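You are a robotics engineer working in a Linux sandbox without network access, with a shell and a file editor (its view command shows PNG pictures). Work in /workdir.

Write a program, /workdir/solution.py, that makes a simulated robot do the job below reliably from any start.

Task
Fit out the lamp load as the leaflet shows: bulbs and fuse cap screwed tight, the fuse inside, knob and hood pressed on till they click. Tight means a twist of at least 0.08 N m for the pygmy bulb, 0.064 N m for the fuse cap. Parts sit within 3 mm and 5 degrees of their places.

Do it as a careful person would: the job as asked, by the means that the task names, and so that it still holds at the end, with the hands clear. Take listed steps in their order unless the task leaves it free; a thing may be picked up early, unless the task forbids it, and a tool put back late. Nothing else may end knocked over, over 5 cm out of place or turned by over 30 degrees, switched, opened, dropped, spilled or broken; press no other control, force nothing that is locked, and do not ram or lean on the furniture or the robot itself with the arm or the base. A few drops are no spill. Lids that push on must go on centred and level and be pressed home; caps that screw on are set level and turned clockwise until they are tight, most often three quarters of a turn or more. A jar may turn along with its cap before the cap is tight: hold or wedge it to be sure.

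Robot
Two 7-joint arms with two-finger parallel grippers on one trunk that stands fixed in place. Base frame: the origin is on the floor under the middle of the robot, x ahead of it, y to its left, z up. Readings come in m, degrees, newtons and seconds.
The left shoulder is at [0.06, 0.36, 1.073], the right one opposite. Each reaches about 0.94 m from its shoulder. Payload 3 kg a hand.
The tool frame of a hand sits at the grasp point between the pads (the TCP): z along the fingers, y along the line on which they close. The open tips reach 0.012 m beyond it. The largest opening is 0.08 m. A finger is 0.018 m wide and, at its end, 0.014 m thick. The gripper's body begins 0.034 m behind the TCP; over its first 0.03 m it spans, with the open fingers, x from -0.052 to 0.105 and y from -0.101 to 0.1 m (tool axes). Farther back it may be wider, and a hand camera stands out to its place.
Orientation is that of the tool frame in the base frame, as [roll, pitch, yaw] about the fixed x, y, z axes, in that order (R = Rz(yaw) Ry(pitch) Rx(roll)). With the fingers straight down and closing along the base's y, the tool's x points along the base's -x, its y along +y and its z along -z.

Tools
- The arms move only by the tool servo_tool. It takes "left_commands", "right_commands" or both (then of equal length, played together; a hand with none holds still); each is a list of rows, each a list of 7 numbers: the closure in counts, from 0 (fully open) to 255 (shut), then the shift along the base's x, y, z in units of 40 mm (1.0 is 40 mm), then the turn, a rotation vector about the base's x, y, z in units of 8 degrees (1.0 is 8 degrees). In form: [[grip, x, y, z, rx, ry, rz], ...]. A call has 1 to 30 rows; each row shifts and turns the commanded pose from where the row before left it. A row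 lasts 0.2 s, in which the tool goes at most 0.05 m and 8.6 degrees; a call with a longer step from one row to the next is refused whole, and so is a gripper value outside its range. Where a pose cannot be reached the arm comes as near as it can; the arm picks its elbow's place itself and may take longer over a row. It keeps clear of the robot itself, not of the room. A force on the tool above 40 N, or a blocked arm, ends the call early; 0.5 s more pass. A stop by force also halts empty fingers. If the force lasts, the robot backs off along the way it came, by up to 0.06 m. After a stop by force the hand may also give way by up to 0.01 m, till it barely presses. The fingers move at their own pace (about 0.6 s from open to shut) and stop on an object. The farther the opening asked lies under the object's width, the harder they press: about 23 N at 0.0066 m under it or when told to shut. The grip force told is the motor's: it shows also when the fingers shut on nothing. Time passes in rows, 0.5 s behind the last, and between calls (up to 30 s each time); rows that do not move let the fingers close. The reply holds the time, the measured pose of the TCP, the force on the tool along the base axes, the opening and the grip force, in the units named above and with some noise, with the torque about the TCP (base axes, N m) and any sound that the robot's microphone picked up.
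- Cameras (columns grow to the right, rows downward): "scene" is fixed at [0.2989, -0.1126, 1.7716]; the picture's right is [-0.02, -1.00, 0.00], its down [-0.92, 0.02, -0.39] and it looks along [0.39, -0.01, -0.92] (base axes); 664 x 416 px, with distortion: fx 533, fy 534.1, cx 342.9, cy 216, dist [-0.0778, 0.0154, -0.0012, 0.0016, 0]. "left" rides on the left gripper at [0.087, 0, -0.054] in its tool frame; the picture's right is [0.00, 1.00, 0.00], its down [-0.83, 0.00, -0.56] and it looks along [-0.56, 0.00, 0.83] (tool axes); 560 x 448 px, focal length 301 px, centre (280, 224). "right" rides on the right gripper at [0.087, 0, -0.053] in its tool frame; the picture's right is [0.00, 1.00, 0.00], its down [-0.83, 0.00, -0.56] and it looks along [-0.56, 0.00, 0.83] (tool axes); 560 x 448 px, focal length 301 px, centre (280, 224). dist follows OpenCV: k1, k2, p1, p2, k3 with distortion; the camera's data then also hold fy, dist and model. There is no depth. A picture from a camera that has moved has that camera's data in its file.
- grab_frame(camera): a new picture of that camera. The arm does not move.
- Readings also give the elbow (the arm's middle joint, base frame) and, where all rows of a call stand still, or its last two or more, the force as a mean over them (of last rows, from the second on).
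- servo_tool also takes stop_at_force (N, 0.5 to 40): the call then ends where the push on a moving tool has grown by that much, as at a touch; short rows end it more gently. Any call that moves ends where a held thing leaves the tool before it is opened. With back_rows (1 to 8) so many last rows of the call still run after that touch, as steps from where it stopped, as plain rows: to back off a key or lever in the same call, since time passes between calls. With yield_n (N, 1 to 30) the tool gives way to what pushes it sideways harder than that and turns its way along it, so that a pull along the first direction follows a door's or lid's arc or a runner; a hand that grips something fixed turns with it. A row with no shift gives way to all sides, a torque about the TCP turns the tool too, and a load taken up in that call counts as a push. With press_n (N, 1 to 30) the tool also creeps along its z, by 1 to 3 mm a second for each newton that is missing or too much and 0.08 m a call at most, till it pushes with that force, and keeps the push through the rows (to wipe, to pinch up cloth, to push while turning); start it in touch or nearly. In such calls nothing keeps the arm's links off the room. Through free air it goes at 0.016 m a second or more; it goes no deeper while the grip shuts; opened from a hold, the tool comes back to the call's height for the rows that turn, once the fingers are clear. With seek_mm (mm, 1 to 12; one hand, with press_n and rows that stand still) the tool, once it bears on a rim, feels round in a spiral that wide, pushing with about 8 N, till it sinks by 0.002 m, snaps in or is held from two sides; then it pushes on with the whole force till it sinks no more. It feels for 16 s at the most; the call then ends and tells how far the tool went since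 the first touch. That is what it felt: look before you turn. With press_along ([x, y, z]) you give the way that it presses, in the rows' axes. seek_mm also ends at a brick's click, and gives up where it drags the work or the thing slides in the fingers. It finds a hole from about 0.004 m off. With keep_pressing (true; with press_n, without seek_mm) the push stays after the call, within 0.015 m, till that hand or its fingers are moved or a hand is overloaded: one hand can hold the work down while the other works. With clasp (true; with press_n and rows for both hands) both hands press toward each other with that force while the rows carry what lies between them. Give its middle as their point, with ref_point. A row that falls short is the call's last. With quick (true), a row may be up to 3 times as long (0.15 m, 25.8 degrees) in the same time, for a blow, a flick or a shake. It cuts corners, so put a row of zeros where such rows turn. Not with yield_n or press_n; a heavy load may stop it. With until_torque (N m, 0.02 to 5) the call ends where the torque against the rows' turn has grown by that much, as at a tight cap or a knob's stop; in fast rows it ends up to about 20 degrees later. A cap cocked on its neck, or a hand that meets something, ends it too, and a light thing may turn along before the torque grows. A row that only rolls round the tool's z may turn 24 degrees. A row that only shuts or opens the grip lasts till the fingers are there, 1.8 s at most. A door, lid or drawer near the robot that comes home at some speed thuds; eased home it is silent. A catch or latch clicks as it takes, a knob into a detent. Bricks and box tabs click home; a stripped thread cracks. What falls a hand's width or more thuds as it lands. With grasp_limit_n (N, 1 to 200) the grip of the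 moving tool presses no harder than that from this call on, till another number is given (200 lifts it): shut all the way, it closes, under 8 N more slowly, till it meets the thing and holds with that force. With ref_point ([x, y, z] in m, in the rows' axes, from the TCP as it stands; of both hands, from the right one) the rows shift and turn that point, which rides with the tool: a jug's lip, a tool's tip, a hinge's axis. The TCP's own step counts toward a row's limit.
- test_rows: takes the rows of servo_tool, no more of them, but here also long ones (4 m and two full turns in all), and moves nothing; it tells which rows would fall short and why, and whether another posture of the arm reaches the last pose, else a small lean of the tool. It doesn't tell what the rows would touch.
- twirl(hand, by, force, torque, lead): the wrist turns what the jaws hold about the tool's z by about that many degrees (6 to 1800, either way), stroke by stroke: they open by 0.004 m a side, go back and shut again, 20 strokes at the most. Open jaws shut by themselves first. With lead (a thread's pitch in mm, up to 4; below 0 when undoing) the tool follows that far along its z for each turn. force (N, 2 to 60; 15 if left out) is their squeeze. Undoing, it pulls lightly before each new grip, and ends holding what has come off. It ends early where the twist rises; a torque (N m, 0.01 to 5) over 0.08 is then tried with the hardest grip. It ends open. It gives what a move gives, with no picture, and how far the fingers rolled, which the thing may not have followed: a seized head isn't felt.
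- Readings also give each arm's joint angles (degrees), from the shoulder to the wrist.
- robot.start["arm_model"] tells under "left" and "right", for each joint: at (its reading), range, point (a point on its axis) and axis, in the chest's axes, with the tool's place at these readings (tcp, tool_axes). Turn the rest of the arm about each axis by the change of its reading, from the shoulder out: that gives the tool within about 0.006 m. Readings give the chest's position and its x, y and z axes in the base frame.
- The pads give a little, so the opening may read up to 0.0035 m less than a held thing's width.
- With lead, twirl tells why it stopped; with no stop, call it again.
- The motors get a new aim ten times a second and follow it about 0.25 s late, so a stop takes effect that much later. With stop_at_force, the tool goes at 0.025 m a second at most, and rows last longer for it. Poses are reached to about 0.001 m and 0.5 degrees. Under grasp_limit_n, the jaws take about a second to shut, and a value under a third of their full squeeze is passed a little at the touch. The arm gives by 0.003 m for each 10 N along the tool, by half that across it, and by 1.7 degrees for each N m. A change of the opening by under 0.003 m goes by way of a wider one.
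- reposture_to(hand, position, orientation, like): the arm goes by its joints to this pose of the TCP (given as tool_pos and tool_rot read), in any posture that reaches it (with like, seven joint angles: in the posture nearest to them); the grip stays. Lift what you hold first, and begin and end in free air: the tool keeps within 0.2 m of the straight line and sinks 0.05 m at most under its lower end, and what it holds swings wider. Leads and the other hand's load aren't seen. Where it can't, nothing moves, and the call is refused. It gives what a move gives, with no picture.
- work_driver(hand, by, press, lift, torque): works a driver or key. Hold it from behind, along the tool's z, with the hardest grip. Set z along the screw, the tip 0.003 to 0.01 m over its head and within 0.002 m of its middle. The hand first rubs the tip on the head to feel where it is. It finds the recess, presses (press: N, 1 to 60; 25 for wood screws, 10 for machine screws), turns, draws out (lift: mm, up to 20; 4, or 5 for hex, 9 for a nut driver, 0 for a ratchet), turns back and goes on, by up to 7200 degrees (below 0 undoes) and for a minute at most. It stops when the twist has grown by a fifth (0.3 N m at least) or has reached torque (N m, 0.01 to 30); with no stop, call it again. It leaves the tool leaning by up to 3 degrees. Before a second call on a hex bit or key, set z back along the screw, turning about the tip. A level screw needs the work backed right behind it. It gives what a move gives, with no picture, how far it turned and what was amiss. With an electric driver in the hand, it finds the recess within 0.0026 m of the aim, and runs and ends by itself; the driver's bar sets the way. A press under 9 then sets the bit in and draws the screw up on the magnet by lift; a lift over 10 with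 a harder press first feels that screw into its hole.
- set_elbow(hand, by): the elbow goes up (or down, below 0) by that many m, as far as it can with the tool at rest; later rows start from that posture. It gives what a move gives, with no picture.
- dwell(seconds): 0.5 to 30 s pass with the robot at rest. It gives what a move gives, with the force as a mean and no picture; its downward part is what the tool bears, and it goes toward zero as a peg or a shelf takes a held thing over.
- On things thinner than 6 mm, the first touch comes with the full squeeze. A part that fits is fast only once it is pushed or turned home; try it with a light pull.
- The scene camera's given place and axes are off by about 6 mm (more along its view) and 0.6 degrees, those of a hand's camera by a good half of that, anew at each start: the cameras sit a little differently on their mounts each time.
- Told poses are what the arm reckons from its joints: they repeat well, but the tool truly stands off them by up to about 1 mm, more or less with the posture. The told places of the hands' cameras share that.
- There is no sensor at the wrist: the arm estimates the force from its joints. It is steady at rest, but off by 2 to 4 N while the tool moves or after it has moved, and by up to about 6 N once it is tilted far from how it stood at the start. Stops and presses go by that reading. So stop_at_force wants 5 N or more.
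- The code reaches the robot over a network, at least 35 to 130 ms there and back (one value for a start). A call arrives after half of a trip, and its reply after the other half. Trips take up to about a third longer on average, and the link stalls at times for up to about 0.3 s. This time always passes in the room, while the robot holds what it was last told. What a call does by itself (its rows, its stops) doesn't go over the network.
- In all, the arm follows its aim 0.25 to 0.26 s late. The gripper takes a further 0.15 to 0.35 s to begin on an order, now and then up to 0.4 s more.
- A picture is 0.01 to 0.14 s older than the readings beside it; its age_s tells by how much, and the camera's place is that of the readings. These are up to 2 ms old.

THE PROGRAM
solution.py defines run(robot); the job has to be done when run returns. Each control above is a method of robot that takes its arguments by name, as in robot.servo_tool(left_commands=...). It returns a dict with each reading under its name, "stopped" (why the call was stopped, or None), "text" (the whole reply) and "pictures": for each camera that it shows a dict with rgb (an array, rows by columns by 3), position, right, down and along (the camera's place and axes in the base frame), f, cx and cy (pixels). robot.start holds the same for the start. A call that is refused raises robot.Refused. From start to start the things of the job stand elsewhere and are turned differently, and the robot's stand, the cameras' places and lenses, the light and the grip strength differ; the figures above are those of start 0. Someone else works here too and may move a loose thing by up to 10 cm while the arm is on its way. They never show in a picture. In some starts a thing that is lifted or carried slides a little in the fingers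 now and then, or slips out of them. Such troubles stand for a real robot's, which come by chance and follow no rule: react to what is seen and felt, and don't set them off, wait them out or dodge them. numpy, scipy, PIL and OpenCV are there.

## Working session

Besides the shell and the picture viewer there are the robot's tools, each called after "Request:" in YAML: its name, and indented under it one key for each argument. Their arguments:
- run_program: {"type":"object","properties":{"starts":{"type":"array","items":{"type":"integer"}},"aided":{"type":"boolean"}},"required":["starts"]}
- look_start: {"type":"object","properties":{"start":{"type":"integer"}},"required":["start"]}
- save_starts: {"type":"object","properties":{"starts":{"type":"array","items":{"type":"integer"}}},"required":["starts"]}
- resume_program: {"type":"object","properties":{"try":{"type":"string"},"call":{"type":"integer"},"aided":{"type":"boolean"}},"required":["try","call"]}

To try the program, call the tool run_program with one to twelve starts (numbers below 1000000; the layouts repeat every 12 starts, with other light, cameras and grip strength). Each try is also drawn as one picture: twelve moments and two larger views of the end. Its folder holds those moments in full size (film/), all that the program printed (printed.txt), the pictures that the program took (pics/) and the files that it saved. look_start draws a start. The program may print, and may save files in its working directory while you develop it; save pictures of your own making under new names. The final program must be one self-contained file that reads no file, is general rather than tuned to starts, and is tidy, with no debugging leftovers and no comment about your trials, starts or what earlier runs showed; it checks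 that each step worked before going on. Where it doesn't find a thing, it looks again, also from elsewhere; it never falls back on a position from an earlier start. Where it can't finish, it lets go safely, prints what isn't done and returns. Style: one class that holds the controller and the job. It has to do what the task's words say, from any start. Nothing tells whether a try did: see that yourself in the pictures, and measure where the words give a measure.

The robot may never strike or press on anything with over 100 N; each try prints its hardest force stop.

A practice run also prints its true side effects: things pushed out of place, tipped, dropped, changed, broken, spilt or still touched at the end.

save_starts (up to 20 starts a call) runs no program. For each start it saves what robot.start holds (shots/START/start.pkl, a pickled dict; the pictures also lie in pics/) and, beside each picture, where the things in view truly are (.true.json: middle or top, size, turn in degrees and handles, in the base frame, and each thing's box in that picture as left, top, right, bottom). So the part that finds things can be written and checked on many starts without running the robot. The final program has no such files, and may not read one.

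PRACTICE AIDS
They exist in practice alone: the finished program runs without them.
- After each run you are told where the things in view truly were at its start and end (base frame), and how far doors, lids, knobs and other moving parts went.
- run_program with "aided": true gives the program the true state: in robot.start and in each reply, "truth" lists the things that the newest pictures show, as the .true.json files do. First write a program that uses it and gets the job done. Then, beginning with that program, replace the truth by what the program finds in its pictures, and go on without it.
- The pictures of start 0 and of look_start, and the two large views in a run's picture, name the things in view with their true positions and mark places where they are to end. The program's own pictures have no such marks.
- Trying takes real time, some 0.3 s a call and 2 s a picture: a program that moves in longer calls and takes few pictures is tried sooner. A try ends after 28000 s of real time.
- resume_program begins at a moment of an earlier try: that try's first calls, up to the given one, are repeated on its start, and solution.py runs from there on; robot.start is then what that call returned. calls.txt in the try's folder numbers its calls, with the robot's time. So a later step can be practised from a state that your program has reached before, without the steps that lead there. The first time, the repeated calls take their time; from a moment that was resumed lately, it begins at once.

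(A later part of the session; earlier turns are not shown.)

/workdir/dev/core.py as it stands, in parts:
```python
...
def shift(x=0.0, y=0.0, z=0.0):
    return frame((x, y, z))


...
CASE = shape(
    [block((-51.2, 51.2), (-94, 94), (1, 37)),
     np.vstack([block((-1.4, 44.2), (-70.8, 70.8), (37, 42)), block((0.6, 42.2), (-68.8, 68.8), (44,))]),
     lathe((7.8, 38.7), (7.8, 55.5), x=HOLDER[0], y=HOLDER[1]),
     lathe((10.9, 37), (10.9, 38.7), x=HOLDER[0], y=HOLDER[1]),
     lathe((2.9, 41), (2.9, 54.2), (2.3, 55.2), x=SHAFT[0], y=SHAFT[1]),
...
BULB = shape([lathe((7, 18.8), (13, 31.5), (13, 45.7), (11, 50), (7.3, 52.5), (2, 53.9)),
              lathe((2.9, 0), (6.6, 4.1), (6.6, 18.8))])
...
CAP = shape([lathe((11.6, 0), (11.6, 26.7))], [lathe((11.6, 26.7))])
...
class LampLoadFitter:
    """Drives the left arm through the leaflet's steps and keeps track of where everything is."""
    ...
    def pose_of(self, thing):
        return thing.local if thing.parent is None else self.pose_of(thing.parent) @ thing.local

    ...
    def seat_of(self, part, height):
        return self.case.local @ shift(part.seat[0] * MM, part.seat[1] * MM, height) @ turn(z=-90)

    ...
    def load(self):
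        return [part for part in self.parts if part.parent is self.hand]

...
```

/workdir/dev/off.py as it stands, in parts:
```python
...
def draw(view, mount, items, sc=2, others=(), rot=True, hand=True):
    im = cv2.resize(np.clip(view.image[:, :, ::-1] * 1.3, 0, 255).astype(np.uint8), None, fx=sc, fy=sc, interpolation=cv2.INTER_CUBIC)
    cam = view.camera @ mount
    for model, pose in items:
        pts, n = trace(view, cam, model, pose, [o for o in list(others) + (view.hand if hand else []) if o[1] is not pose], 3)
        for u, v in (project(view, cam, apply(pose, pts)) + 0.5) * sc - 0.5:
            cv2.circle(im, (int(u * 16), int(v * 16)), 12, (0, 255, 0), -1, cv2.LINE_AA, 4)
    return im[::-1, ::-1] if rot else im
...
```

```bash
cd /workdir/runs/015_start0; grep -n ">>\|height_in\|heard\|stopped\|END" log.txt | sed 's/stopped in row/stop/; s/(left hand): the //' | cut -c1-175 | head -90
```

```text
1:>> screw bulb #30 0s wall 1
10: height_in_seat bulb -> 53.49 0.96/576 0.96/576 0.82/85 (817.4 16.0 793.1) h-89.8 t0.1  err(0.4 0.0 0.1) true yaw -80.0 tilt 0 
19: height_in_seat bulb -> 51.23 0.94/587 0.94/587 0.84/84 (817.2 16.0 790.7) h-89.8 t0.1  err(0.2 -0.0 -0.4) true yaw -8.0 tilt 0 
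28: height_in_seat bulb -> 49.38 0.95/593 0.95/593 0.85/79 (817.3 15.6 788.7) h-90.0 t0.1  err(0.2 -0.4 -0.3) true yaw 124.0 tilt 0 
30:   #53 136s servo12 {'until_torque': 0.10800000000000001} (816.7 15.7 833.2) 20/19 F 0.5 2.0 0.4 Mz 0.02 w25.2 13.6 off -0.6 -0.1 0.5|0.1 0.2 92.7 ['stop 2 torque grew by t
33: height_in_seat bulb -> 49.36 0.91/696 0.91/696 0.85/78 (817.5 16.0 788.7) h-90.2 t0.2  err(0.6 -0.0 -0.4) true yaw 129.0 tilt 0 
35:   #56 139s servo12 {'until_torque': 0.10800000000000001} (817.6 16.0 833.1) 20/12 F 0.1 2.1 -0.9 Mz -0.14 w25.2 14.2 off 0.2 0.3 0.4|-0.1 -0.0 86.3 ['stop 2 torque grew by
38: height_in_seat bulb -> 49.38 0.92/678 0.92/678 0.87/77 (817.4 15.9 788.5) h-90.2 t0.2  err(0.5 -0.0 -0.5) true yaw 125.0 tilt 0 
41:>> survey  #59 142s wall 98
51:>> pick bulb #61 144s wall 101
65:>> set_in bulb #70 155s wall 112
80:   #79 165s servo8 {'stop_at_force': 7} (817.5 104.1 839.8) 19/29 F 1.6 0.0 1.0 Mz 0.08 w25.2 14.0 off -0.1 0.3 0.8|-0.0 0.2 -0.4 ["stop 8 force on the tool changed by as m
84:>> screw bulb #82 170s wall 134
93: height_in_seat bulb -> 53.22 0.85/594 0.85/594 0.89/84 (818.2 103.6 792.4) h-90.2 t0.0  err(0.2 -0.4 -0.6) true yaw -72.0 tilt 0 
102: height_in_seat bulb -> 51.01 0.85/589 0.85/589 0.81/81 (817.9 103.7 790.1) h-90.2 t0.1  err(-0.1 -0.3 -0.9) true yaw -2.0 tilt 0 
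111: height_in_seat bulb -> 49.04 0.83/583 0.83/583 0.80/94 (818.4 103.7 788.1) h-90.4 t0.1  err(0.4 -0.3 -0.9) true yaw 131.0 tilt 0 
113:   #105 246s servo12 {'until_torque': 0.10800000000000001} (818.0 103.8 832.3) 20/27 F 2.6 1.9 0.7 Mz -0.05 w25.2 13.8 off -0.5 0.2 0.2|-0.0 0.1 93.4 ['stop 2 torque grew 
116: height_in_seat bulb -> 49.59 0.91/609 0.91/609 0.94/79 (818.7 104.3 788.7) h-90.5 t0.1  err(0.8 0.3 -0.4) true yaw 137.0 tilt 0 
118:   #108 251s servo12 {'until_torque': 0.10800000000000001} (818.9 103.8 832.7) 20/2 F 1.2 2.2 -1.0 Mz -0.12 w25.2 13.3 off 0.3 -0.3 0.0|-0.2 -0.3 68.8 ['stop 4 torque grew
121: height_in_seat bulb -> 49.51 0.88/637 0.88/637 0.91/94 (818.7 104.0 788.6) h-90.6 t0.2  err(0.7 0.1 -0.4) true yaw 132.0 tilt 0 
124:>> survey  #111 254s wall 237
133:>> pick bulb #113 256s wall 239
147:>> set_in bulb #122 267s wall 249
156:   #127 276s servo9 {'stop_at_force': 7} (817.8 60.1 838.9) 20/-39 F 5.0 -0.8 -0.4 Mz 0.15 w25.2 14.3 off 0.4 0.1 -0.0|-0.0 0.1 -0.1 ["stop 9 force on the tool changed by 
160:>> screw bulb #130 281s wall 298
175: height_in_seat bulb -> 53.31 0.92/568 0.92/568 0.77/44 (818.0 60.1 792.9) h-90.6 t0.1  err(-0.1 0.1 -0.1) true yaw -95.0 tilt 0 
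190: height_in_seat bulb -> 51.12 0.91/572 0.91/572 0.80/35 (817.8 59.7 790.7) h-90.6 t0.1  err(-0.3 -0.3 -0.3) true yaw -26.0 tilt 0 
205: height_in_seat bulb -> 49.42 0.90/575 0.90/575 1.00/35 (817.8 59.8 789.0) h-90.6 t0.1  err(-0.2 0.8 -0.0) true yaw 64.0 tilt 0 
207:   #171 394s servo6 {'until_torque': 0.10800000000000001} (817.3 60.2 834.0) 20/-40 F 2.4 -2.6 -1.2 Mz 0.04 w25.2 14.1 off -0.5 0.2 1.0|-0.1 0.0 47.1 ['stop 2 torque grew 
210: height_in_seat bulb -> 49.23 0.91/707 0.91/707 0.86/76 (817.8 59.6 788.5) h-90.6 t0.1  err(-0.2 0.5 -0.6) true yaw 68.0 tilt 0 
212:   #174 398s servo6 {'until_torque': 0.10800000000000001} (818.0 59.5 832.9) 20/-54 F 1.2 0.3 -0.2 Mz -0.05 w25.2 15.1 off 0.3 0.0 0.4|0.1 0.1 32.7 ['stop 3 torque grew by
215: height_in_seat bulb -> 49.44 0.86/658 0.86/658 0.93/78 (818.0 59.7 788.8) h-90.6 t0.0  err(0.0 0.7 -0.3) true yaw 65.0 tilt 0 
218:>> survey  #177 401s wall 453
226:>> pick fuse #179 404s wall 456
240:>> set_in fuse #188 417s wall 469
264:>> check_seated fuse #203 432s wall 492
268: height_in_seat fuse -> 39.52 0.88/484 0.88/484 1.00/32 (767.3 118.3 779.1) h-90.6 t0.2  err(0.3 0.2 -0.2) true yaw -138.0 tilt 0 
269:>> survey  #205 434s wall 494
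277:>> pick fuse cap #207 436s wall 496
291:>> set_in fuse cap #216 448s wall 508
313:   #230 463s servo6 {'stop_at_force': 7} (767.9 118.7 813.9) 21/20 F 3.1 0.4 1.4 Mz 0.06 w23.1 14.3 off -0.7 0.0 1.1|0.0 -0.2 -0.5 ["stop 6 force on the tool changed by as
317:>> screw fuse cap #233 468s wall 541
329: height_in_seat fuse cap -> 49.56 0.74/340 0.74/339 0.74/97 (768.9 116.8 788.3) h-90.8 t0.3  err(0.9 -1.1 -0.3) true yaw -78.0 tilt 0 
338: height_in_seat fuse cap -> 48.35 0.77/343 0.77/343 0.77/131 (768.8 116.1 787.3) h-90.8 t0.2  err(0.8 -1.8 -0.4) true yaw -15.0 tilt 0 
342:   #254 536s servo12 {'until_torque': 0.0864} (768.7 118.2 810.6) 20/8 F 1.3 -0.4 2.3 Mz 0.16 w23.5 14.5 off -0.4 2.2 0.1|0.2 -0.1 79.2 ['stop 3 torque grew by the amount 
345: height_in_seat fuse cap -> 47.93 0.83/347 0.84/351 0.74/110 (769.7 118.4 786.8) h-91.5 t0.2  err(1.7 0.4 -0.9) true yaw -53.0 tilt 0 
347:   #257 540s servo12 {'until_torque': 0.0864} (769.5 118.4 810.6) 20/8 F 1.4 2.0 0.1 Mz 0.1 w23.5 14.6 off -0.4 0.0 0.2|0.1 -0.3 79.0 ['stop 4 torque grew by the amount as
350: height_in_seat fuse cap -> 47.69 0.82/352 0.85/351 0.91/115 (769.4 118.2 786.7) h-91.4 t0.2  err(1.4 0.3 -1.0) true yaw -50.0 tilt 0 
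353:>> survey  #260 543s wall 629
360:>> pick knob #262 545s wall 632
374:>> set_in knob #271 555s wall 641
395:>> press  #283 566s wall 660
398:   #286 570s servo2  (765.2 2.3 799.4) 15/-12 F 3.1 -0.8 3.4 Mz 0.05 w24.1 22.7 off 0.3 0.1 0.9|0.0 0.0 0.1 ['heard: snap']
401:>> check_seated knob #288 572s wall 670
405: height_in_seat knob -> 41.33 0.89/510 0.89/510 1.00/108 (765.1 1.8 781.1) h-91.0 t0.2  err(-0.9 -0.2 -0.2) true yaw -71.0 tilt 0 
406:>> survey  #290 573s wall 672
412:>> pick hood #292 576s wall 675
425:>> set_in hood #300 585s wall 687
447:>> press  #313 602s wall 721
451:   #317 606s servo2  (817.8 73.0 846.5) 30/-91 F 7.0 -6.3 2.4 Mz 0.01 w53.0 23.2 off 0.4 -1.1 2.5|0.1 0.1 0.1 ['heard: snap']
454:>> check_seated hood #319 609s wall 735
458: height_in_seat hood -> 36.78 0.66/278 0.66/278 0.99/144 (817.6 59.2 776.4) h-90.5 t0.1  err(0.5 0.2 -0.6) true yaw -91.0 tilt 0 
459:>> withdraw  #321 611s wall 738
461:END 614s wall 741 [np.True_, np.True_, np.True_, np.True_, np.True_, np.True_, np.True_]
```

View /workdir/runs/015_start0/film.png

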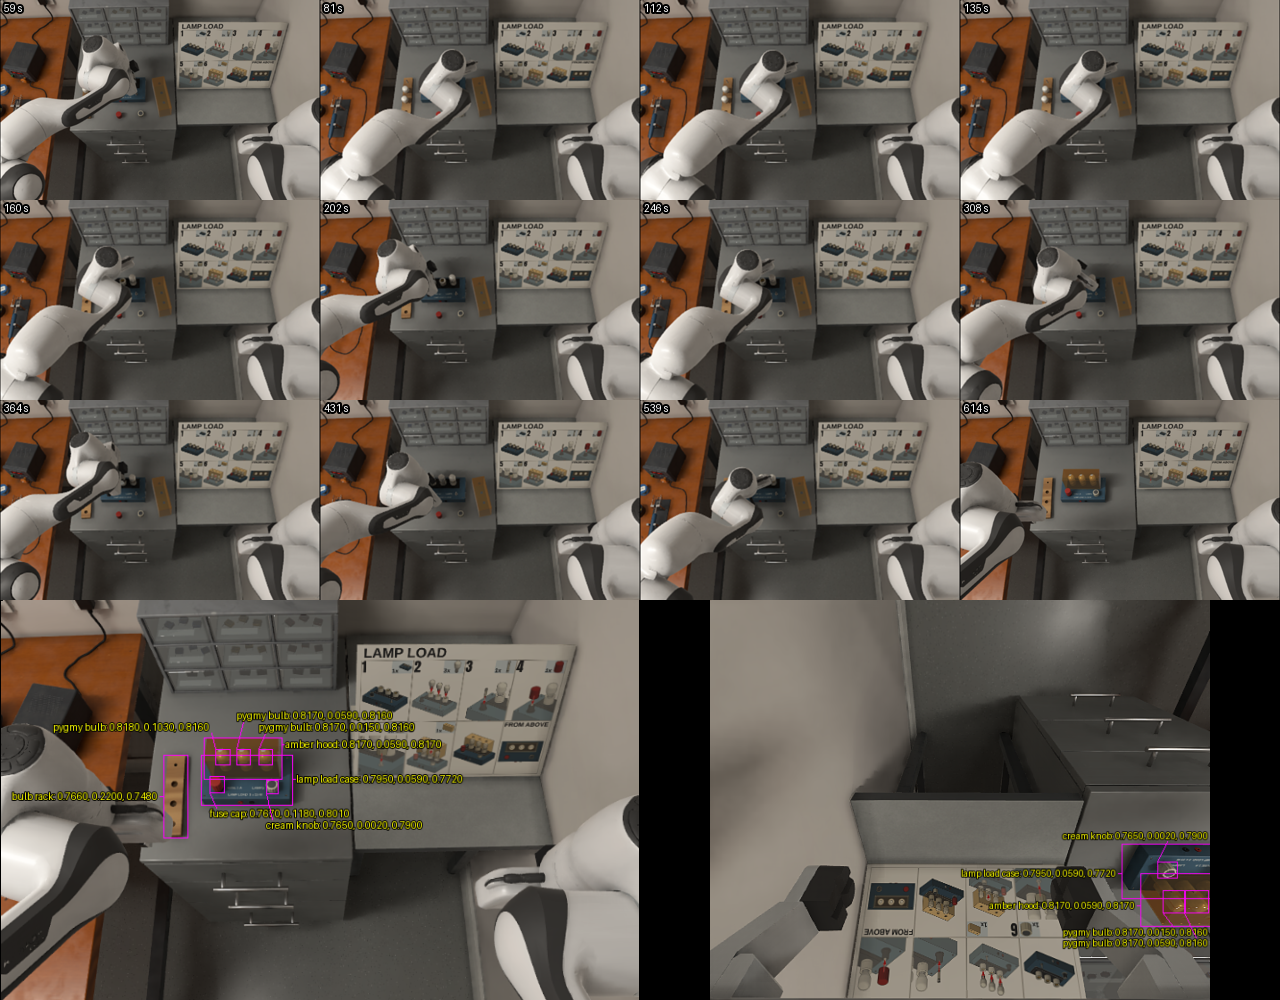

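```bash
cd /workdir/dev; cat off.py; cat t6.py; ls ../runs/015_start0/pics | sed -n '1,6p;$p'; sed -n '226,352p' ../runs/015_start0/log.txt | grep -v "servo1[0-9] {'grasp\|servo12 {'until.*|[-0-9. ]*$" | sed 's/stopped in row/stop/; s/(left hand): the //' | cut -c1-165
```

```text
"""offline helpers"""
import sys, json, glob, pickle, time
sys.path.insert(0, '/workdir/dev')
import numpy as np, cv2
def picture(f):
    if f.endswith('.pkl'): return pickle.load(open(f, 'rb'))[0]
    p = json.load(open(f[:-4] + '.json')); p['rgb'] = cv2.imread(f)[:, :, ::-1]; return p
def survey_files(i): return sorted(glob.glob(f'/workdir/runs/010_start{i}/pics/*_left.png'))[1:]
def truth(i): return json.load(open(f'/workdir/runs/010_start{i}/truth.json'))
exec(open('/workdir/dev/src/a_geom.py').read() + open('/workdir/dev/src/b_vision.py').read())
_s = pickle.load(open('/workdir/shots/0/start.pkl', 'rb'))
CAM = inv(frame(_s['left_tool_pos'], Rotation.from_euler('xyz', _s['left_tool_rot'], degrees=True).as_matrix())) @ read_picture(_s['pictures']['left']).camera
def load(f, opening=0.08):
    v = read_picture(picture(f)); v.tool = v.camera @ inv(CAM); v.fingers = v.hand = hand_bodies(v.tool, opening)[:2]; return v
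def draw(view, mount, items, sc=2, others=(), rot=True, hand=True):
    im = cv2.resize(np.clip(view.image[:, :, ::-1] * 1.3, 0, 255).astype(np.uint8), None, fx=sc, fy=sc, interpolation=cv2.INTER_CUBIC)
    cam = view.camera @ mount
    for model, pose in items:
        pts, n = trace(view, cam, model, pose, [o for o in list(others) + (view.hand if hand else []) if o[1] is not pose], 3)
        for u, v in (project(view, cam, apply(pose, pts)) + 0.5) * sc - 0.5:
            cv2.circle(im, (int(u * 16), int(v * 16)), 12, (0, 255, 0), -1, cv2.LINE_AA, 4)
    return im[::-1, ::-1] if rot else im
def fmt(T): return '(%.1f %.1f %.1f) yaw %.2f tilt %.2f' % (*(T[:3, 3] * 1e3), heading(T), tilt(T))
def fm(m): s = step_between(np.eye(4), m); return str((s[:3] * 1e3).round(2)) + str((s[3:] / DEG).round(2))
# offline: first survey and pick plans on the saved survey pictures
import sys, time, pickle, numpy as np
from off import picture, survey_files, truth, fmt
import core; from core import *
class Fake:
    Refused = KeyError
    def __init__(s, i):
        s.start = pickle.load(open(f'/workdir/shots/{i}/start.pkl', 'rb')); s.f = survey_files(i); s.k = -1
    def servo_tool(s, **kw): return s.start
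    def grab_frame(s, camera): s.k += 1; return {'pictures': {'left': picture(s.f[s.k % 5])}}
N = {'bulb': 'pygmy bulb', 'fuse': 'slim fuse', 'fuse cap': 'fuse cap', 'knob': 'cream knob', 'hood': 'amber hood', 'case': 'lamp load case', 'rack': 'bulb rack'}
def setup(i):
    j = LampLoadFitter(Fake(i)); views = j.find_case(); t0 = time.time(); j.survey(views); j.dt = time.time() - t0; j.views = views
    return j
if __name__ == '__main__':
  for i in map(int, sys.argv[1:]):
    j = setup(i); line = '%d %.1fs ' % (i, j.dt)
    for t in j.things:
        if not j.is_located(t): line += t.name + ' LOST; '; continue
        m = apply(j.pose_of(t), t.model.middle)
        if t.name == 'leaflet': line += 'leaflet ' + fmt(t.local)[:31] + ' %.2f; ' % j.refine(t, t.local, j.views).support; continue
        e = min(norm((np.array(x['centre']) - m)[:2]) for x in truth(i) if x['name'] == N[t.name])
        line += '%s %.1f; ' % (t.name, e * 1e3)
    print(line); line = '   '
    j.bulbs.sort(key=lambda b: j.pose_of(b)[0, 3])
    for b, s in zip(j.bulbs, SOCKETS): b.seat = s
    for p in j.bulbs + [j.fuse, j.cap, j.knob, j.hood]:
        t0 = time.time()
        try:
            g, spin = j.plan_pick(p); tool = j.pose_of(p) @ turn(z=spin) @ g
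            at = j.best_stroke(p, g, j.obstacles(p)) if p.pitch else j.best_at_seat(p, g)
            line += '%s L%.0f z%.0f x%.0f h%.0f c%.1f>%s c%.1f %.1fs| ' % (p.name[-4:], 180 - tilt(g), g[2, 3] * 1e3, g[0, 3] * 1e3, heading(tool), j.crowding(tool, p.width + .014, j.obstacles()), (at[1] - 90, *at[2:]), at[0], time.time() - t0)
        except RuntimeError as e: line += str(e)
        j.put(p, j.seat_of(p, p.home), j.case); p.done = True
    print(line.replace('np.int64', ''))
048_left.json
048_left.png
058_left.json
058_left.png
068_left.json
068_left.png
365_left.png
>> pick fuse #179 404s wall 456
 plan_pick fuse ->   (837.6 223.6 743.5) h-0.0 t0.1  err(0.6 -0.4 -0.8) true yaw -88.0 tilt 0 
   #180 408s servo11  (837.3 223.9 818.9) 10/0 F 0.9 0.4 -0.3 Mz -0.02 w22.4 0.2 off -0.3 0.3 -0.6|0.0 -0.1 0.0 
   #181 grab_frame
 track fuse -> True 0.89/35 0.89/35 (838.2 224.0 743.5) h-0.0 t0.0  err(1.2 -0.0 -0.8) true yaw -88.0 tilt 0 
   #182 410s servo2  (837.9 223.6 806.5) 10/0 F 1.6 2.0 -0.4 Mz -0.03 w20.4 0.0 off -0.3 -0.4 0.0|0.0 -0.2 0.1 
   #183 412s servo7 {'stop_at_force': 8} (838.0 223.5 774.9) 10/0 F 1.0 0.8 0.6 Mz -0.11 w20.4 0.0 off -0.2 -0.5 0.4|0.0 -0.2 0.0 
   #184 412s servo1  (838.1 223.6 775.0) 10/0 F 1.7 1.4 0.3 Mz -0.1 w20.4 0.0 off -0.1 -0.4 0.5|0.0 -0.2 0.1 
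   #185 grab_frame
 track fuse -> True 0.92/55 0.91/55 (837.9 223.8 743.6) h-0.1 t0.0  err(0.9 -0.2 -0.7) true yaw -88.0 tilt 0 
 track fuse -> True 0.93/90 0.93/90 (838.2 223.9 743.5) h-0.1 t0.0  err(1.2 -0.1 -0.8) true yaw -88.0 tilt 0 
   #186 413s servo2  (838.1 223.6 774.9) 10/0 F 1.5 1.2 -0.2 Mz -0.1 w20.4 0.0 off -0.1 -0.3 0.4|0.0 -0.2 0.2 
   #187 414s servo2  (838.1 223.7 773.8) 10/0 F 2.7 1.1 -0.4 Mz -0.06 w20.4 0.1 off -0.1 -0.2 -0.7|0.0 0.3 0.2 
   #188 417s servo1 {'grasp_limit_n': 12} (838.1 223.6 773.8) 10/0 F 2.3 1.8 -0.6 Mz -0.06 w5.8 12.2 off -0.1 -0.3 -0.7|0.0 0.3 0.2 
>> set_in fuse #188 417s wall 469
   #189 420s servo13  (767.6 118.1 837.2) 9/-50 F 2.0 -0.7 -1.7 Mz 0.08 w5.8 12.2 off 0.0 0.1 0.1|0.4 0.0 0.3 
   #190 grab_frame
 track_in_hand fuse -> True 0.98/45 (767.4 118.9 807.2) h-50.4 t0.4 inhand (5.1 0.1 29.9) h0.2 t170.2 err(0.4 0.8 -0.1) true yaw -138.0 tilt 0 
 track case -> True 0.89/425 0.89/425 (795.9 60.2 739.4) h-0.6 t0.2  err(0.0 0.2 0.4) true yaw -91.0 tilt 0 
   #191 421s servo3  (767.6 117.8 828.8) 9/-50 F 3.3 0.6 -0.9 Mz 0.03 w5.8 11.5 off 0.2 -0.5 -0.6|0.3 -0.1 0.2 
   #192 422s servo2  (766.9 119.4 830.0) 9/-50 F 1.3 1.6 0.0 Mz 0.03 w5.8 11.9 off -0.5 1.1 0.6|-0.1 0.4 -0.2 
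   #193 grab_frame
 track_in_hand fuse -> True 1.00/45 (766.4 119.6 800.1) h-50.8 t0.6 inhand (5.2 0.1 29.8) h0.2 t170.1 err(0.5 0.7 -0.2) true yaw -138.0 tilt 0 
 track case -> True 0.90/404 0.90/404 (796.0 59.9 739.4) h-0.6 t0.2  err(0.1 -0.2 0.4) true yaw -91.0 tilt 0 
   #194 423s servo2  (767.1 118.8 827.4) 9/-50 F -0.7 -0.3 0.0 Mz 0.04 w5.8 11.7 off -0.3 0.9 -0.5|-0.0 0.5 -0.3 
   #195 424s servo2  (767.0 117.6 829.3) 10/-50 F 1.6 0.0 -0.1 Mz 0.0 w5.8 11.8 off -0.4 -0.3 1.4|-0.1 -0.3 0.0 
   #196 grab_frame
 track_in_hand fuse -> True 1.00/45 (766.9 118.1 799.1) h-50.5 t0.2 inhand (5.3 0.1 29.8) h0.2 t170.1 err(-0.2 0.1 -0.2) true yaw -138.0 tilt 0 
 track case -> True 0.90/412 0.90/412 (796.1 60.0 739.3) h-0.6 t0.2  err(0.2 -0.0 0.3) true yaw -91.0 tilt 0 
   #197 425s servo2  (767.9 117.3 828.0) 10/-50 F 0.8 0.6 -1.4 Mz 0.04 w5.8 12.4 off 0.3 -0.7 0.3|-0.1 -0.3 0.1 
   #198 426s servo2  (767.1 118.5 828.2) 10/-50 F 1.6 0.1 -1.4 Mz 0.03 w5.8 12.3 off -0.5 0.5 0.5|-0.1 -0.3 0.2 
   #199 grab_frame
 track_in_hand fuse -> True 1.00/45 (766.7 119.0 798.1) h-50.4 t0.1 inhand (5.4 0.0 29.8) h0.2 t170.0 err(-0.3 -0.0 -0.2) true yaw -138.0 tilt 0 
 track case -> True 0.87/408 0.87/408 (795.9 59.8 739.4) h-0.6 t0.2  err(0.0 -0.2 0.4) true yaw -91.0 tilt 0 
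   #200 427s servo2  (767.0 118.5 828.1) 10/-50 F 1.5 0.0 -0.7 Mz 0.02 w5.8 11.9 off -0.5 0.7 0.3|-0.1 -0.2 0.2 
   #201 428s servo2  (768.2 117.5 828.2) 10/-51 F 1.0 0.7 -2.1 Mz 0.04 w5.8 12.1 off 0.7 -0.3 0.4|-0.1 0.3 -0.4 
   #202 431s servo13 {'stop_at_force': 7} (768.1 117.6 810.8) 10/-51 F 0.7 0.5 1.5 Mz 0.14 w5.8 11.5 off 0.7 -0.2 1.0|-0.1 0.3 -0.4 
   #203 432s servo1  (767.8 117.7 810.0) 10/-51 F 1.5 1.0 1.8 Mz 0.07 w12.6 0.6 off 0.4 -0.1 0.2|0.0 0.3 -0.4 
>> check_seated fuse #203 432s wall 492
   #204 434s servo5  (767.9 117.8 854.9) 10/-51 F 1.6 -0.9 -1.9 Mz 0.01 w12.6 0.1 off 0.5 0.0 0.1|-0.1 0.3 -0.4 
   #205 grab_frame
 track case -> True 0.88/484 0.88/484 (795.9 60.1 739.4) h-0.6 t0.2  err(-0.0 0.1 0.4) true yaw -91.0 tilt 0 
 height_in_seat fuse -> 39.52 0.88/484 0.88/484 1.00/32 (767.3 118.3 779.1) h-90.6 t0.2  err(0.3 0.2 -0.2) true yaw -138.0 tilt 0 
>> survey  #205 434s wall 494
   #206 436s servo9  (629.5 47.4 1065.6) -5/-0 F 0.5 1.6 -3.1 Mz 0.15 w79.6 0.1 off 0.1 -0.2 0.1|-0.1 0.0 -0.2 
   #207 grab_frame
 track case -> True 0.94/310 0.94/310 (796.1 60.3 739.2) h-0.6 t0.0  err(0.1 0.3 0.2) true yaw -91.0 tilt 0 
 track rack -> True 0.97/198 0.97/198 (766.2 220.9 739.5) h2.6 t0.0  err(0.2 0.8 -0.5) true yaw -88.0 tilt 0 
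 track hood -> True 0.90/120 0.90/120 (751.9 -105.4 739.2) h10.7 t0.1  err(0.9 0.7 -0.8) true yaw 11.0 tilt 0 
 track fuse cap -> True 0.91/42 0.91/42 (681.3 75.8 739.4) h0.1 t0.0  err(0.3 -0.2 -0.2) true yaw -95.0 tilt 0 
 track knob -> True 0.90/36 0.90/36 (687.0 -15.3 739.4) h0.0 t0.0  err(-0.0 0.7 -0.8) true yaw -91.0 tilt 0 
>> pick fuse cap #207 436s wall 496
 plan_pick fuse cap ->   (681.3 75.8 739.4) h0.1 t0.0  err(0.3 -0.2 -0.2) true yaw -95.0 tilt 0 cpu 1.0
   #208 440s servo8  (681.5 76.1 808.6) 20/-20 F -0.7 -0.6 1.0 Mz -0.01 w39.8 0.0 off 0.2 0.3 0.2|-0.3 0.3 -0.3 
   #209 grab_frame
 track fuse cap -> True 0.96/130 0.95/130 (681.6 76.1 739.7) h0.1 t0.0  err(0.6 0.1 0.0) true yaw -95.0 tilt 0 
   #210 442s servo2  (681.9 75.7 795.9) 20/-20 F -0.3 0.9 -0.1 Mz -0.02 w37.7 0.1 off 0.3 -0.4 0.2|-0.3 0.4 -0.3 
   #211 444s servo7 {'stop_at_force': 8} (681.8 76.1 764.6) 20/-20 F 0.9 0.3 0.6 Mz -0.01 w37.7 0.0 off 0.2 -0.0 0.9|-0.3 0.3 -0.3 
   #212 444s servo1  (681.8 76.1 764.2) 20/-20 F 0.7 0.5 0.0 Mz -0.04 w37.7 0.0 off 0.2 -0.0 0.5|-0.3 0.4 -0.3 
   #213 grab_frame
 track fuse cap -> True 0.98/134 0.98/134 (680.8 76.2 739.9) h0.1 t0.1  err(-0.2 0.2 0.2) true yaw -95.0 tilt 0 
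 track fuse cap -> True 0.98/264 0.97/264 (681.3 76.1 739.8) h0.1 t0.0  err(0.3 0.1 0.1) true yaw -95.0 tilt 0 
   #214 445s servo2  (681.8 76.1 764.2) 20/-20 F 0.9 0.4 0.2 Mz -0.04 w37.7 0.0 off 0.5 -0.0 0.4|-0.3 0.3 -0.2 
   #215 446s servo2  (680.8 76.1 764.0) 20/-20 F 2.1 -1.0 0.5 Mz -0.01 w37.7 0.0 off -0.5 0.0 0.2|0.2 -0.3 -0.2 
   #216 448s servo1 {'grasp_limit_n': 15} (681.0 76.0 763.6) 20/-20 F 0.9 -1.8 0.0 Mz 0.03 w23.1 13.8 off -0.3 -0.1 -0.2|0.2 -0.3 -0.2 
>> set_in fuse cap #216 448s wall 508
   #217 451s servo13  (766.6 118.2 845.9) 20/21 F 0.9 0.0 0.1 Mz 0.0 w23.1 13.3 off -0.6 -0.1 -0.1|0.4 0.0 -0.0 
   #218 grab_frame
 track_in_hand fuse cap -> True 0.96/110 (766.3 118.2 822.1) h21.4 t0.7 inhand (8.2 -0.1 22.4) h-0.3 t159.2 err(-0.5 0.1 -0.6) true yaw -53.0 tilt 0 
 track case -> True 0.86/477 0.86/477 (796.7 60.2 739.2) h-0.8 t0.1  err(0.7 0.2 0.2) true yaw -91.0 tilt 0 
   #219 453s servo4  (767.3 118.2 837.5) 21/21 F 0.9 1.3 0.2 Mz -0.03 w23.1 12.9 off -0.6 -0.3 -0.5|0.4 0.2 0.1 
   #220 454s servo2  (768.3 118.2 837.8) 21/21 F 0.1 0.0 -0.4 Mz -0.01 w23.1 13.7 off 0.4 -0.3 -0.2|-0.1 -0.2 0.2 
   #221 grab_frame
 track_in_hand fuse cap -> True 0.96/109 (768.5 118.0 814.0) h21.4 t0.2 inhand (8.4 -0.0 22.4) h-0.2 t159.0 err(-0.5 0.0 -0.7) true yaw -53.0 tilt 1 
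 track case -> True 0.87/458 0.87/458 (797.0 60.2 739.3) h-0.9 t0.1  err(1.0 0.3 0.3) true yaw -91.0 tilt 0 
   #222 456s servo6  (768.8 118.3 821.3) 21/21 F 0.0 -0.2 0.8 Mz 0.13 w23.1 14.0 off 0.5 -0.4 0.3|-0.1 0.1 -0.2 
   #223 457s servo2  (768.1 119.6 820.9) 21/21 F 2.1 -0.3 0.2 Mz 0.08 w23.1 14.2 off -0.2 0.9 -0.1|-0.1 -0.5 0.3 
   #224 grab_frame
 track_in_hand fuse cap -> True 0.96/110 (768.1 119.4 797.2) h21.4 t0.4 inhand (8.5 -0.0 22.3) h-0.3 t158.9 err(-0.9 0.4 -0.4) true yaw -53.0 tilt 1 
 track case -> True 0.80/394 0.79/395 (796.8 60.2 739.5) h-1.0 t0.1  err(0.8 0.3 0.5) true yaw -91.0 tilt 0 
   #225 458s servo2  (768.0 119.6 820.8) 21/21 F 2.0 -0.1 0.0 Mz 0.06 w23.1 14.1 off -0.3 0.9 -0.4|-0.1 -0.4 0.4 
   #226 459s servo2  (768.8 118.3 821.7) 21/21 F 0.6 0.2 -1.1 Mz 0.01 w23.1 13.8 off 0.5 -0.4 0.5|0.0 0.2 -0.1 
   #227 grab_frame
 track_in_hand fuse cap -> True 0.94/111 (768.4 118.1 797.7) h20.9 t0.4 inhand (8.6 0.0 22.3) h-0.3 t158.8 err(-0.5 0.1 0.0) true yaw -54.0 tilt 1 
 track case -> True 0.83/396 0.83/396 (796.9 60.1 739.2) h-1.1 t0.2  err(0.9 0.2 0.2) true yaw -91.0 tilt 0 
   #228 460s servo2  (768.8 118.3 821.7) 21/21 F 0.8 0.5 -1.1 Mz 0.0 w23.1 13.7 off 0.2 -0.5 0.9|-0.1 0.3 0.1 
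   #229 461s servo2  (768.6 119.3 820.4) 21/20 F 2.2 0.0 0.2 Mz 0.05 w23.1 14.0 off -0.0 0.5 -0.4|-0.1 -0.2 -0.5 
   #230 463s servo6 {'stop_at_force': 7} (767.9 118.7 813.9) 21/20 F 3.1 0.4 1.4 Mz 0.06 w23.1 14.3 off -0.7 0.0 1.1|0.0 -0.2 -0.5 ["stop 6 force on the tool changed
   #231 464s servo1 {'stop_at_force': 7} (768.0 118.7 813.9) 21/21 F -2.5 1.4 4.0 Mz 0.01 w23.1 13.6 off -0.6 0.0 1.1|0.1 -0.2 0.1 
   #233 468s servo1  (768.1 118.7 813.5) 21/-75 F 2.5 -0.6 -1.9 Mz 0.02 w29.9 0.0 off -0.7 0.1 1.1|-0.0 0.2 0.0 
>> screw fuse cap #233 468s wall 541
   #234 471s servo4  (769.5 118.9 842.0) 21/-75 F 0.6 -2.2 -1.0 Mz 0.1 w29.9 0.0 off 0.7 0.3 -0.4|-0.0 0.1 0.1 
   #235 475s servo20  (769.3 118.7 843.0) 20/25 F -0.5 -0.2 -0.5 Mz 0.02 w29.9 0.0 off 0.7 -0.1 -0.6|0.0 -0.0 0.2 
   #236 477s servo6 {'stop_at_force': 8} (768.9 118.8 813.5) 20/25 F -0.5 0.1 0.3 Mz 0.17 w29.9 0.0 off 0.3 0.0 -0.1|0.0 -0.0 0.2 
   #237 479s servo3 {'grasp_limit_n': 15} (768.7 119.1 813.4) 20/25 F -3.5 1.3 0.3 Mz 0.16 w23.1 13.3 off 0.1 0.3 -0.2|-0.0 0.1 0.2 
   #243 grab_frame
 track case -> True 0.74/340 0.74/339 (797.5 58.3 739.1) h-0.8 t0.3  err(1.5 -1.5 0.1) true yaw -91.0 tilt 0 
 height_in_seat fuse cap -> 49.56 0.74/340 0.74/339 0.74/97 (768.9 116.8 788.3) h-90.8 t0.3  err(0.9 -1.1 -0.3) true yaw -78.0 tilt 0 
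   #250 grab_frame
 track case -> True 0.77/343 0.77/343 (797.5 57.7 739.2) h-0.8 t0.2  err(1.4 -1.2 0.2) true yaw -91.0 tilt 0 
 height_in_seat fuse cap -> 48.35 0.77/343 0.77/343 0.77/131 (768.8 116.1 787.3) h-90.8 t0.2  err(0.8 -1.8 -0.4) true yaw -15.0 tilt 0 
   #254 536s servo12 {'until_torque': 0.0864} (768.7 118.2 810.6) 20/8 F 1.3 -0.4 2.3 Mz 0.16 w23.5 14.5 off -0.4 2.2 0.1|0.2 -0.1 79.2 ['stop 3 torque grew by the a
   #255 grab_frame
 track case -> True 0.83/347 0.84/351 (797.7 59.6 739.0) h-1.5 t0.2  err(1.6 0.7 0.0) true yaw -91.0 tilt 0 
 height_in_seat fuse cap -> 47.93 0.83/347 0.84/351 0.74/110 (769.7 118.4 786.8) h-91.5 t0.2  err(1.7 0.4 -0.9) true yaw -53.0 tilt 0 
   #256 539s servo4 {'grasp_limit_n': np.int64(15)} (769.2 118.9 810.7) 20/24 F 0.0 1.3 -0.8 Mz -0.07 w23.1 14.1 off -0.5 0.5 -0.1|0.4 0.2 -0.1 
   #257 540s servo12 {'until_torque': 0.0864} (769.5 118.4 810.6) 20/8 F 1.4 2.0 0.1 Mz 0.1 w23.5 14.6 off -0.4 0.0 0.2|0.1 -0.3 79.0 ['stop 4 torque grew by the amo
   #258 grab_frame
 track case -> True 0.82/352 0.85/351 (797.4 59.5 739.1) h-1.4 t0.2  err(1.4 0.6 0.1) true yaw -91.0 tilt 0 
 height_in_seat fuse cap -> 47.69 0.82/352 0.85/351 0.91/115 (769.4 118.2 786.7) h-91.4 t0.2  err(1.4 0.3 -1.0) true yaw -50.0 tilt 0 
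   #259 542s servo1  (769.7 118.3 810.6) 20/8 F 2.3 -0.4 -0.8 Mz 0.08 w30.6 0.1 off 0.2 -0.1 0.0|0.1 0.0 0.5 
   #260 543s servo5  (769.6 118.6 855.4) 20/8 F 1.9 1.3 -0.7 Mz -0.06 w30.6 0.0 off 0.1 0.2 -0.2|0.1 0.0 0.5 
```

```bash
cd /workdir/dev; cat >> off.py <<'P'
def state(path):
    import core
    class U(pickle.Unpickler):
        def persistent_load(self, k): return getattr(core, k)
    j = core.LampLoadFitter.__new__(core.LampLoadFitter); j.__dict__.update(U(open('/workdir/runs/' + path, 'rb')).load()); return j
def pics(run): return sorted(glob.glob(f'/workdir/runs/{run}/pics/*_left.png'))
def grabs(run): return [int(l.split()[0][1:]) for l in open(f'/workdir/runs/{run}/log.txt') if l.strip().endswith('grab_frame')]
def pic(run, n):
    g = grabs(run); return pics(run)[-len(g):][g.index(n)]
P
cat > t7.py <<'P'
from off import *
import core
j = state('015_start0/state_233.pkl')
ims = []
for n, w in ((224, .0231), (243, .0231)):
    v = load(pic('015_start0', n), w)
    c = j.case.local
    ims.append(draw(v, j.mount, [(CASE, shift(-0.0008) @ c)], 1.6, others=[(CAP, j.seat_of(j.cap, .05))] + [(BULB, j.pose_of(b)) for b in j.bulbs]))
cv2.imwrite('/tmp/o.png', np.hstack(ims))
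P
python3 t7.py
```

```text
(no output)
```

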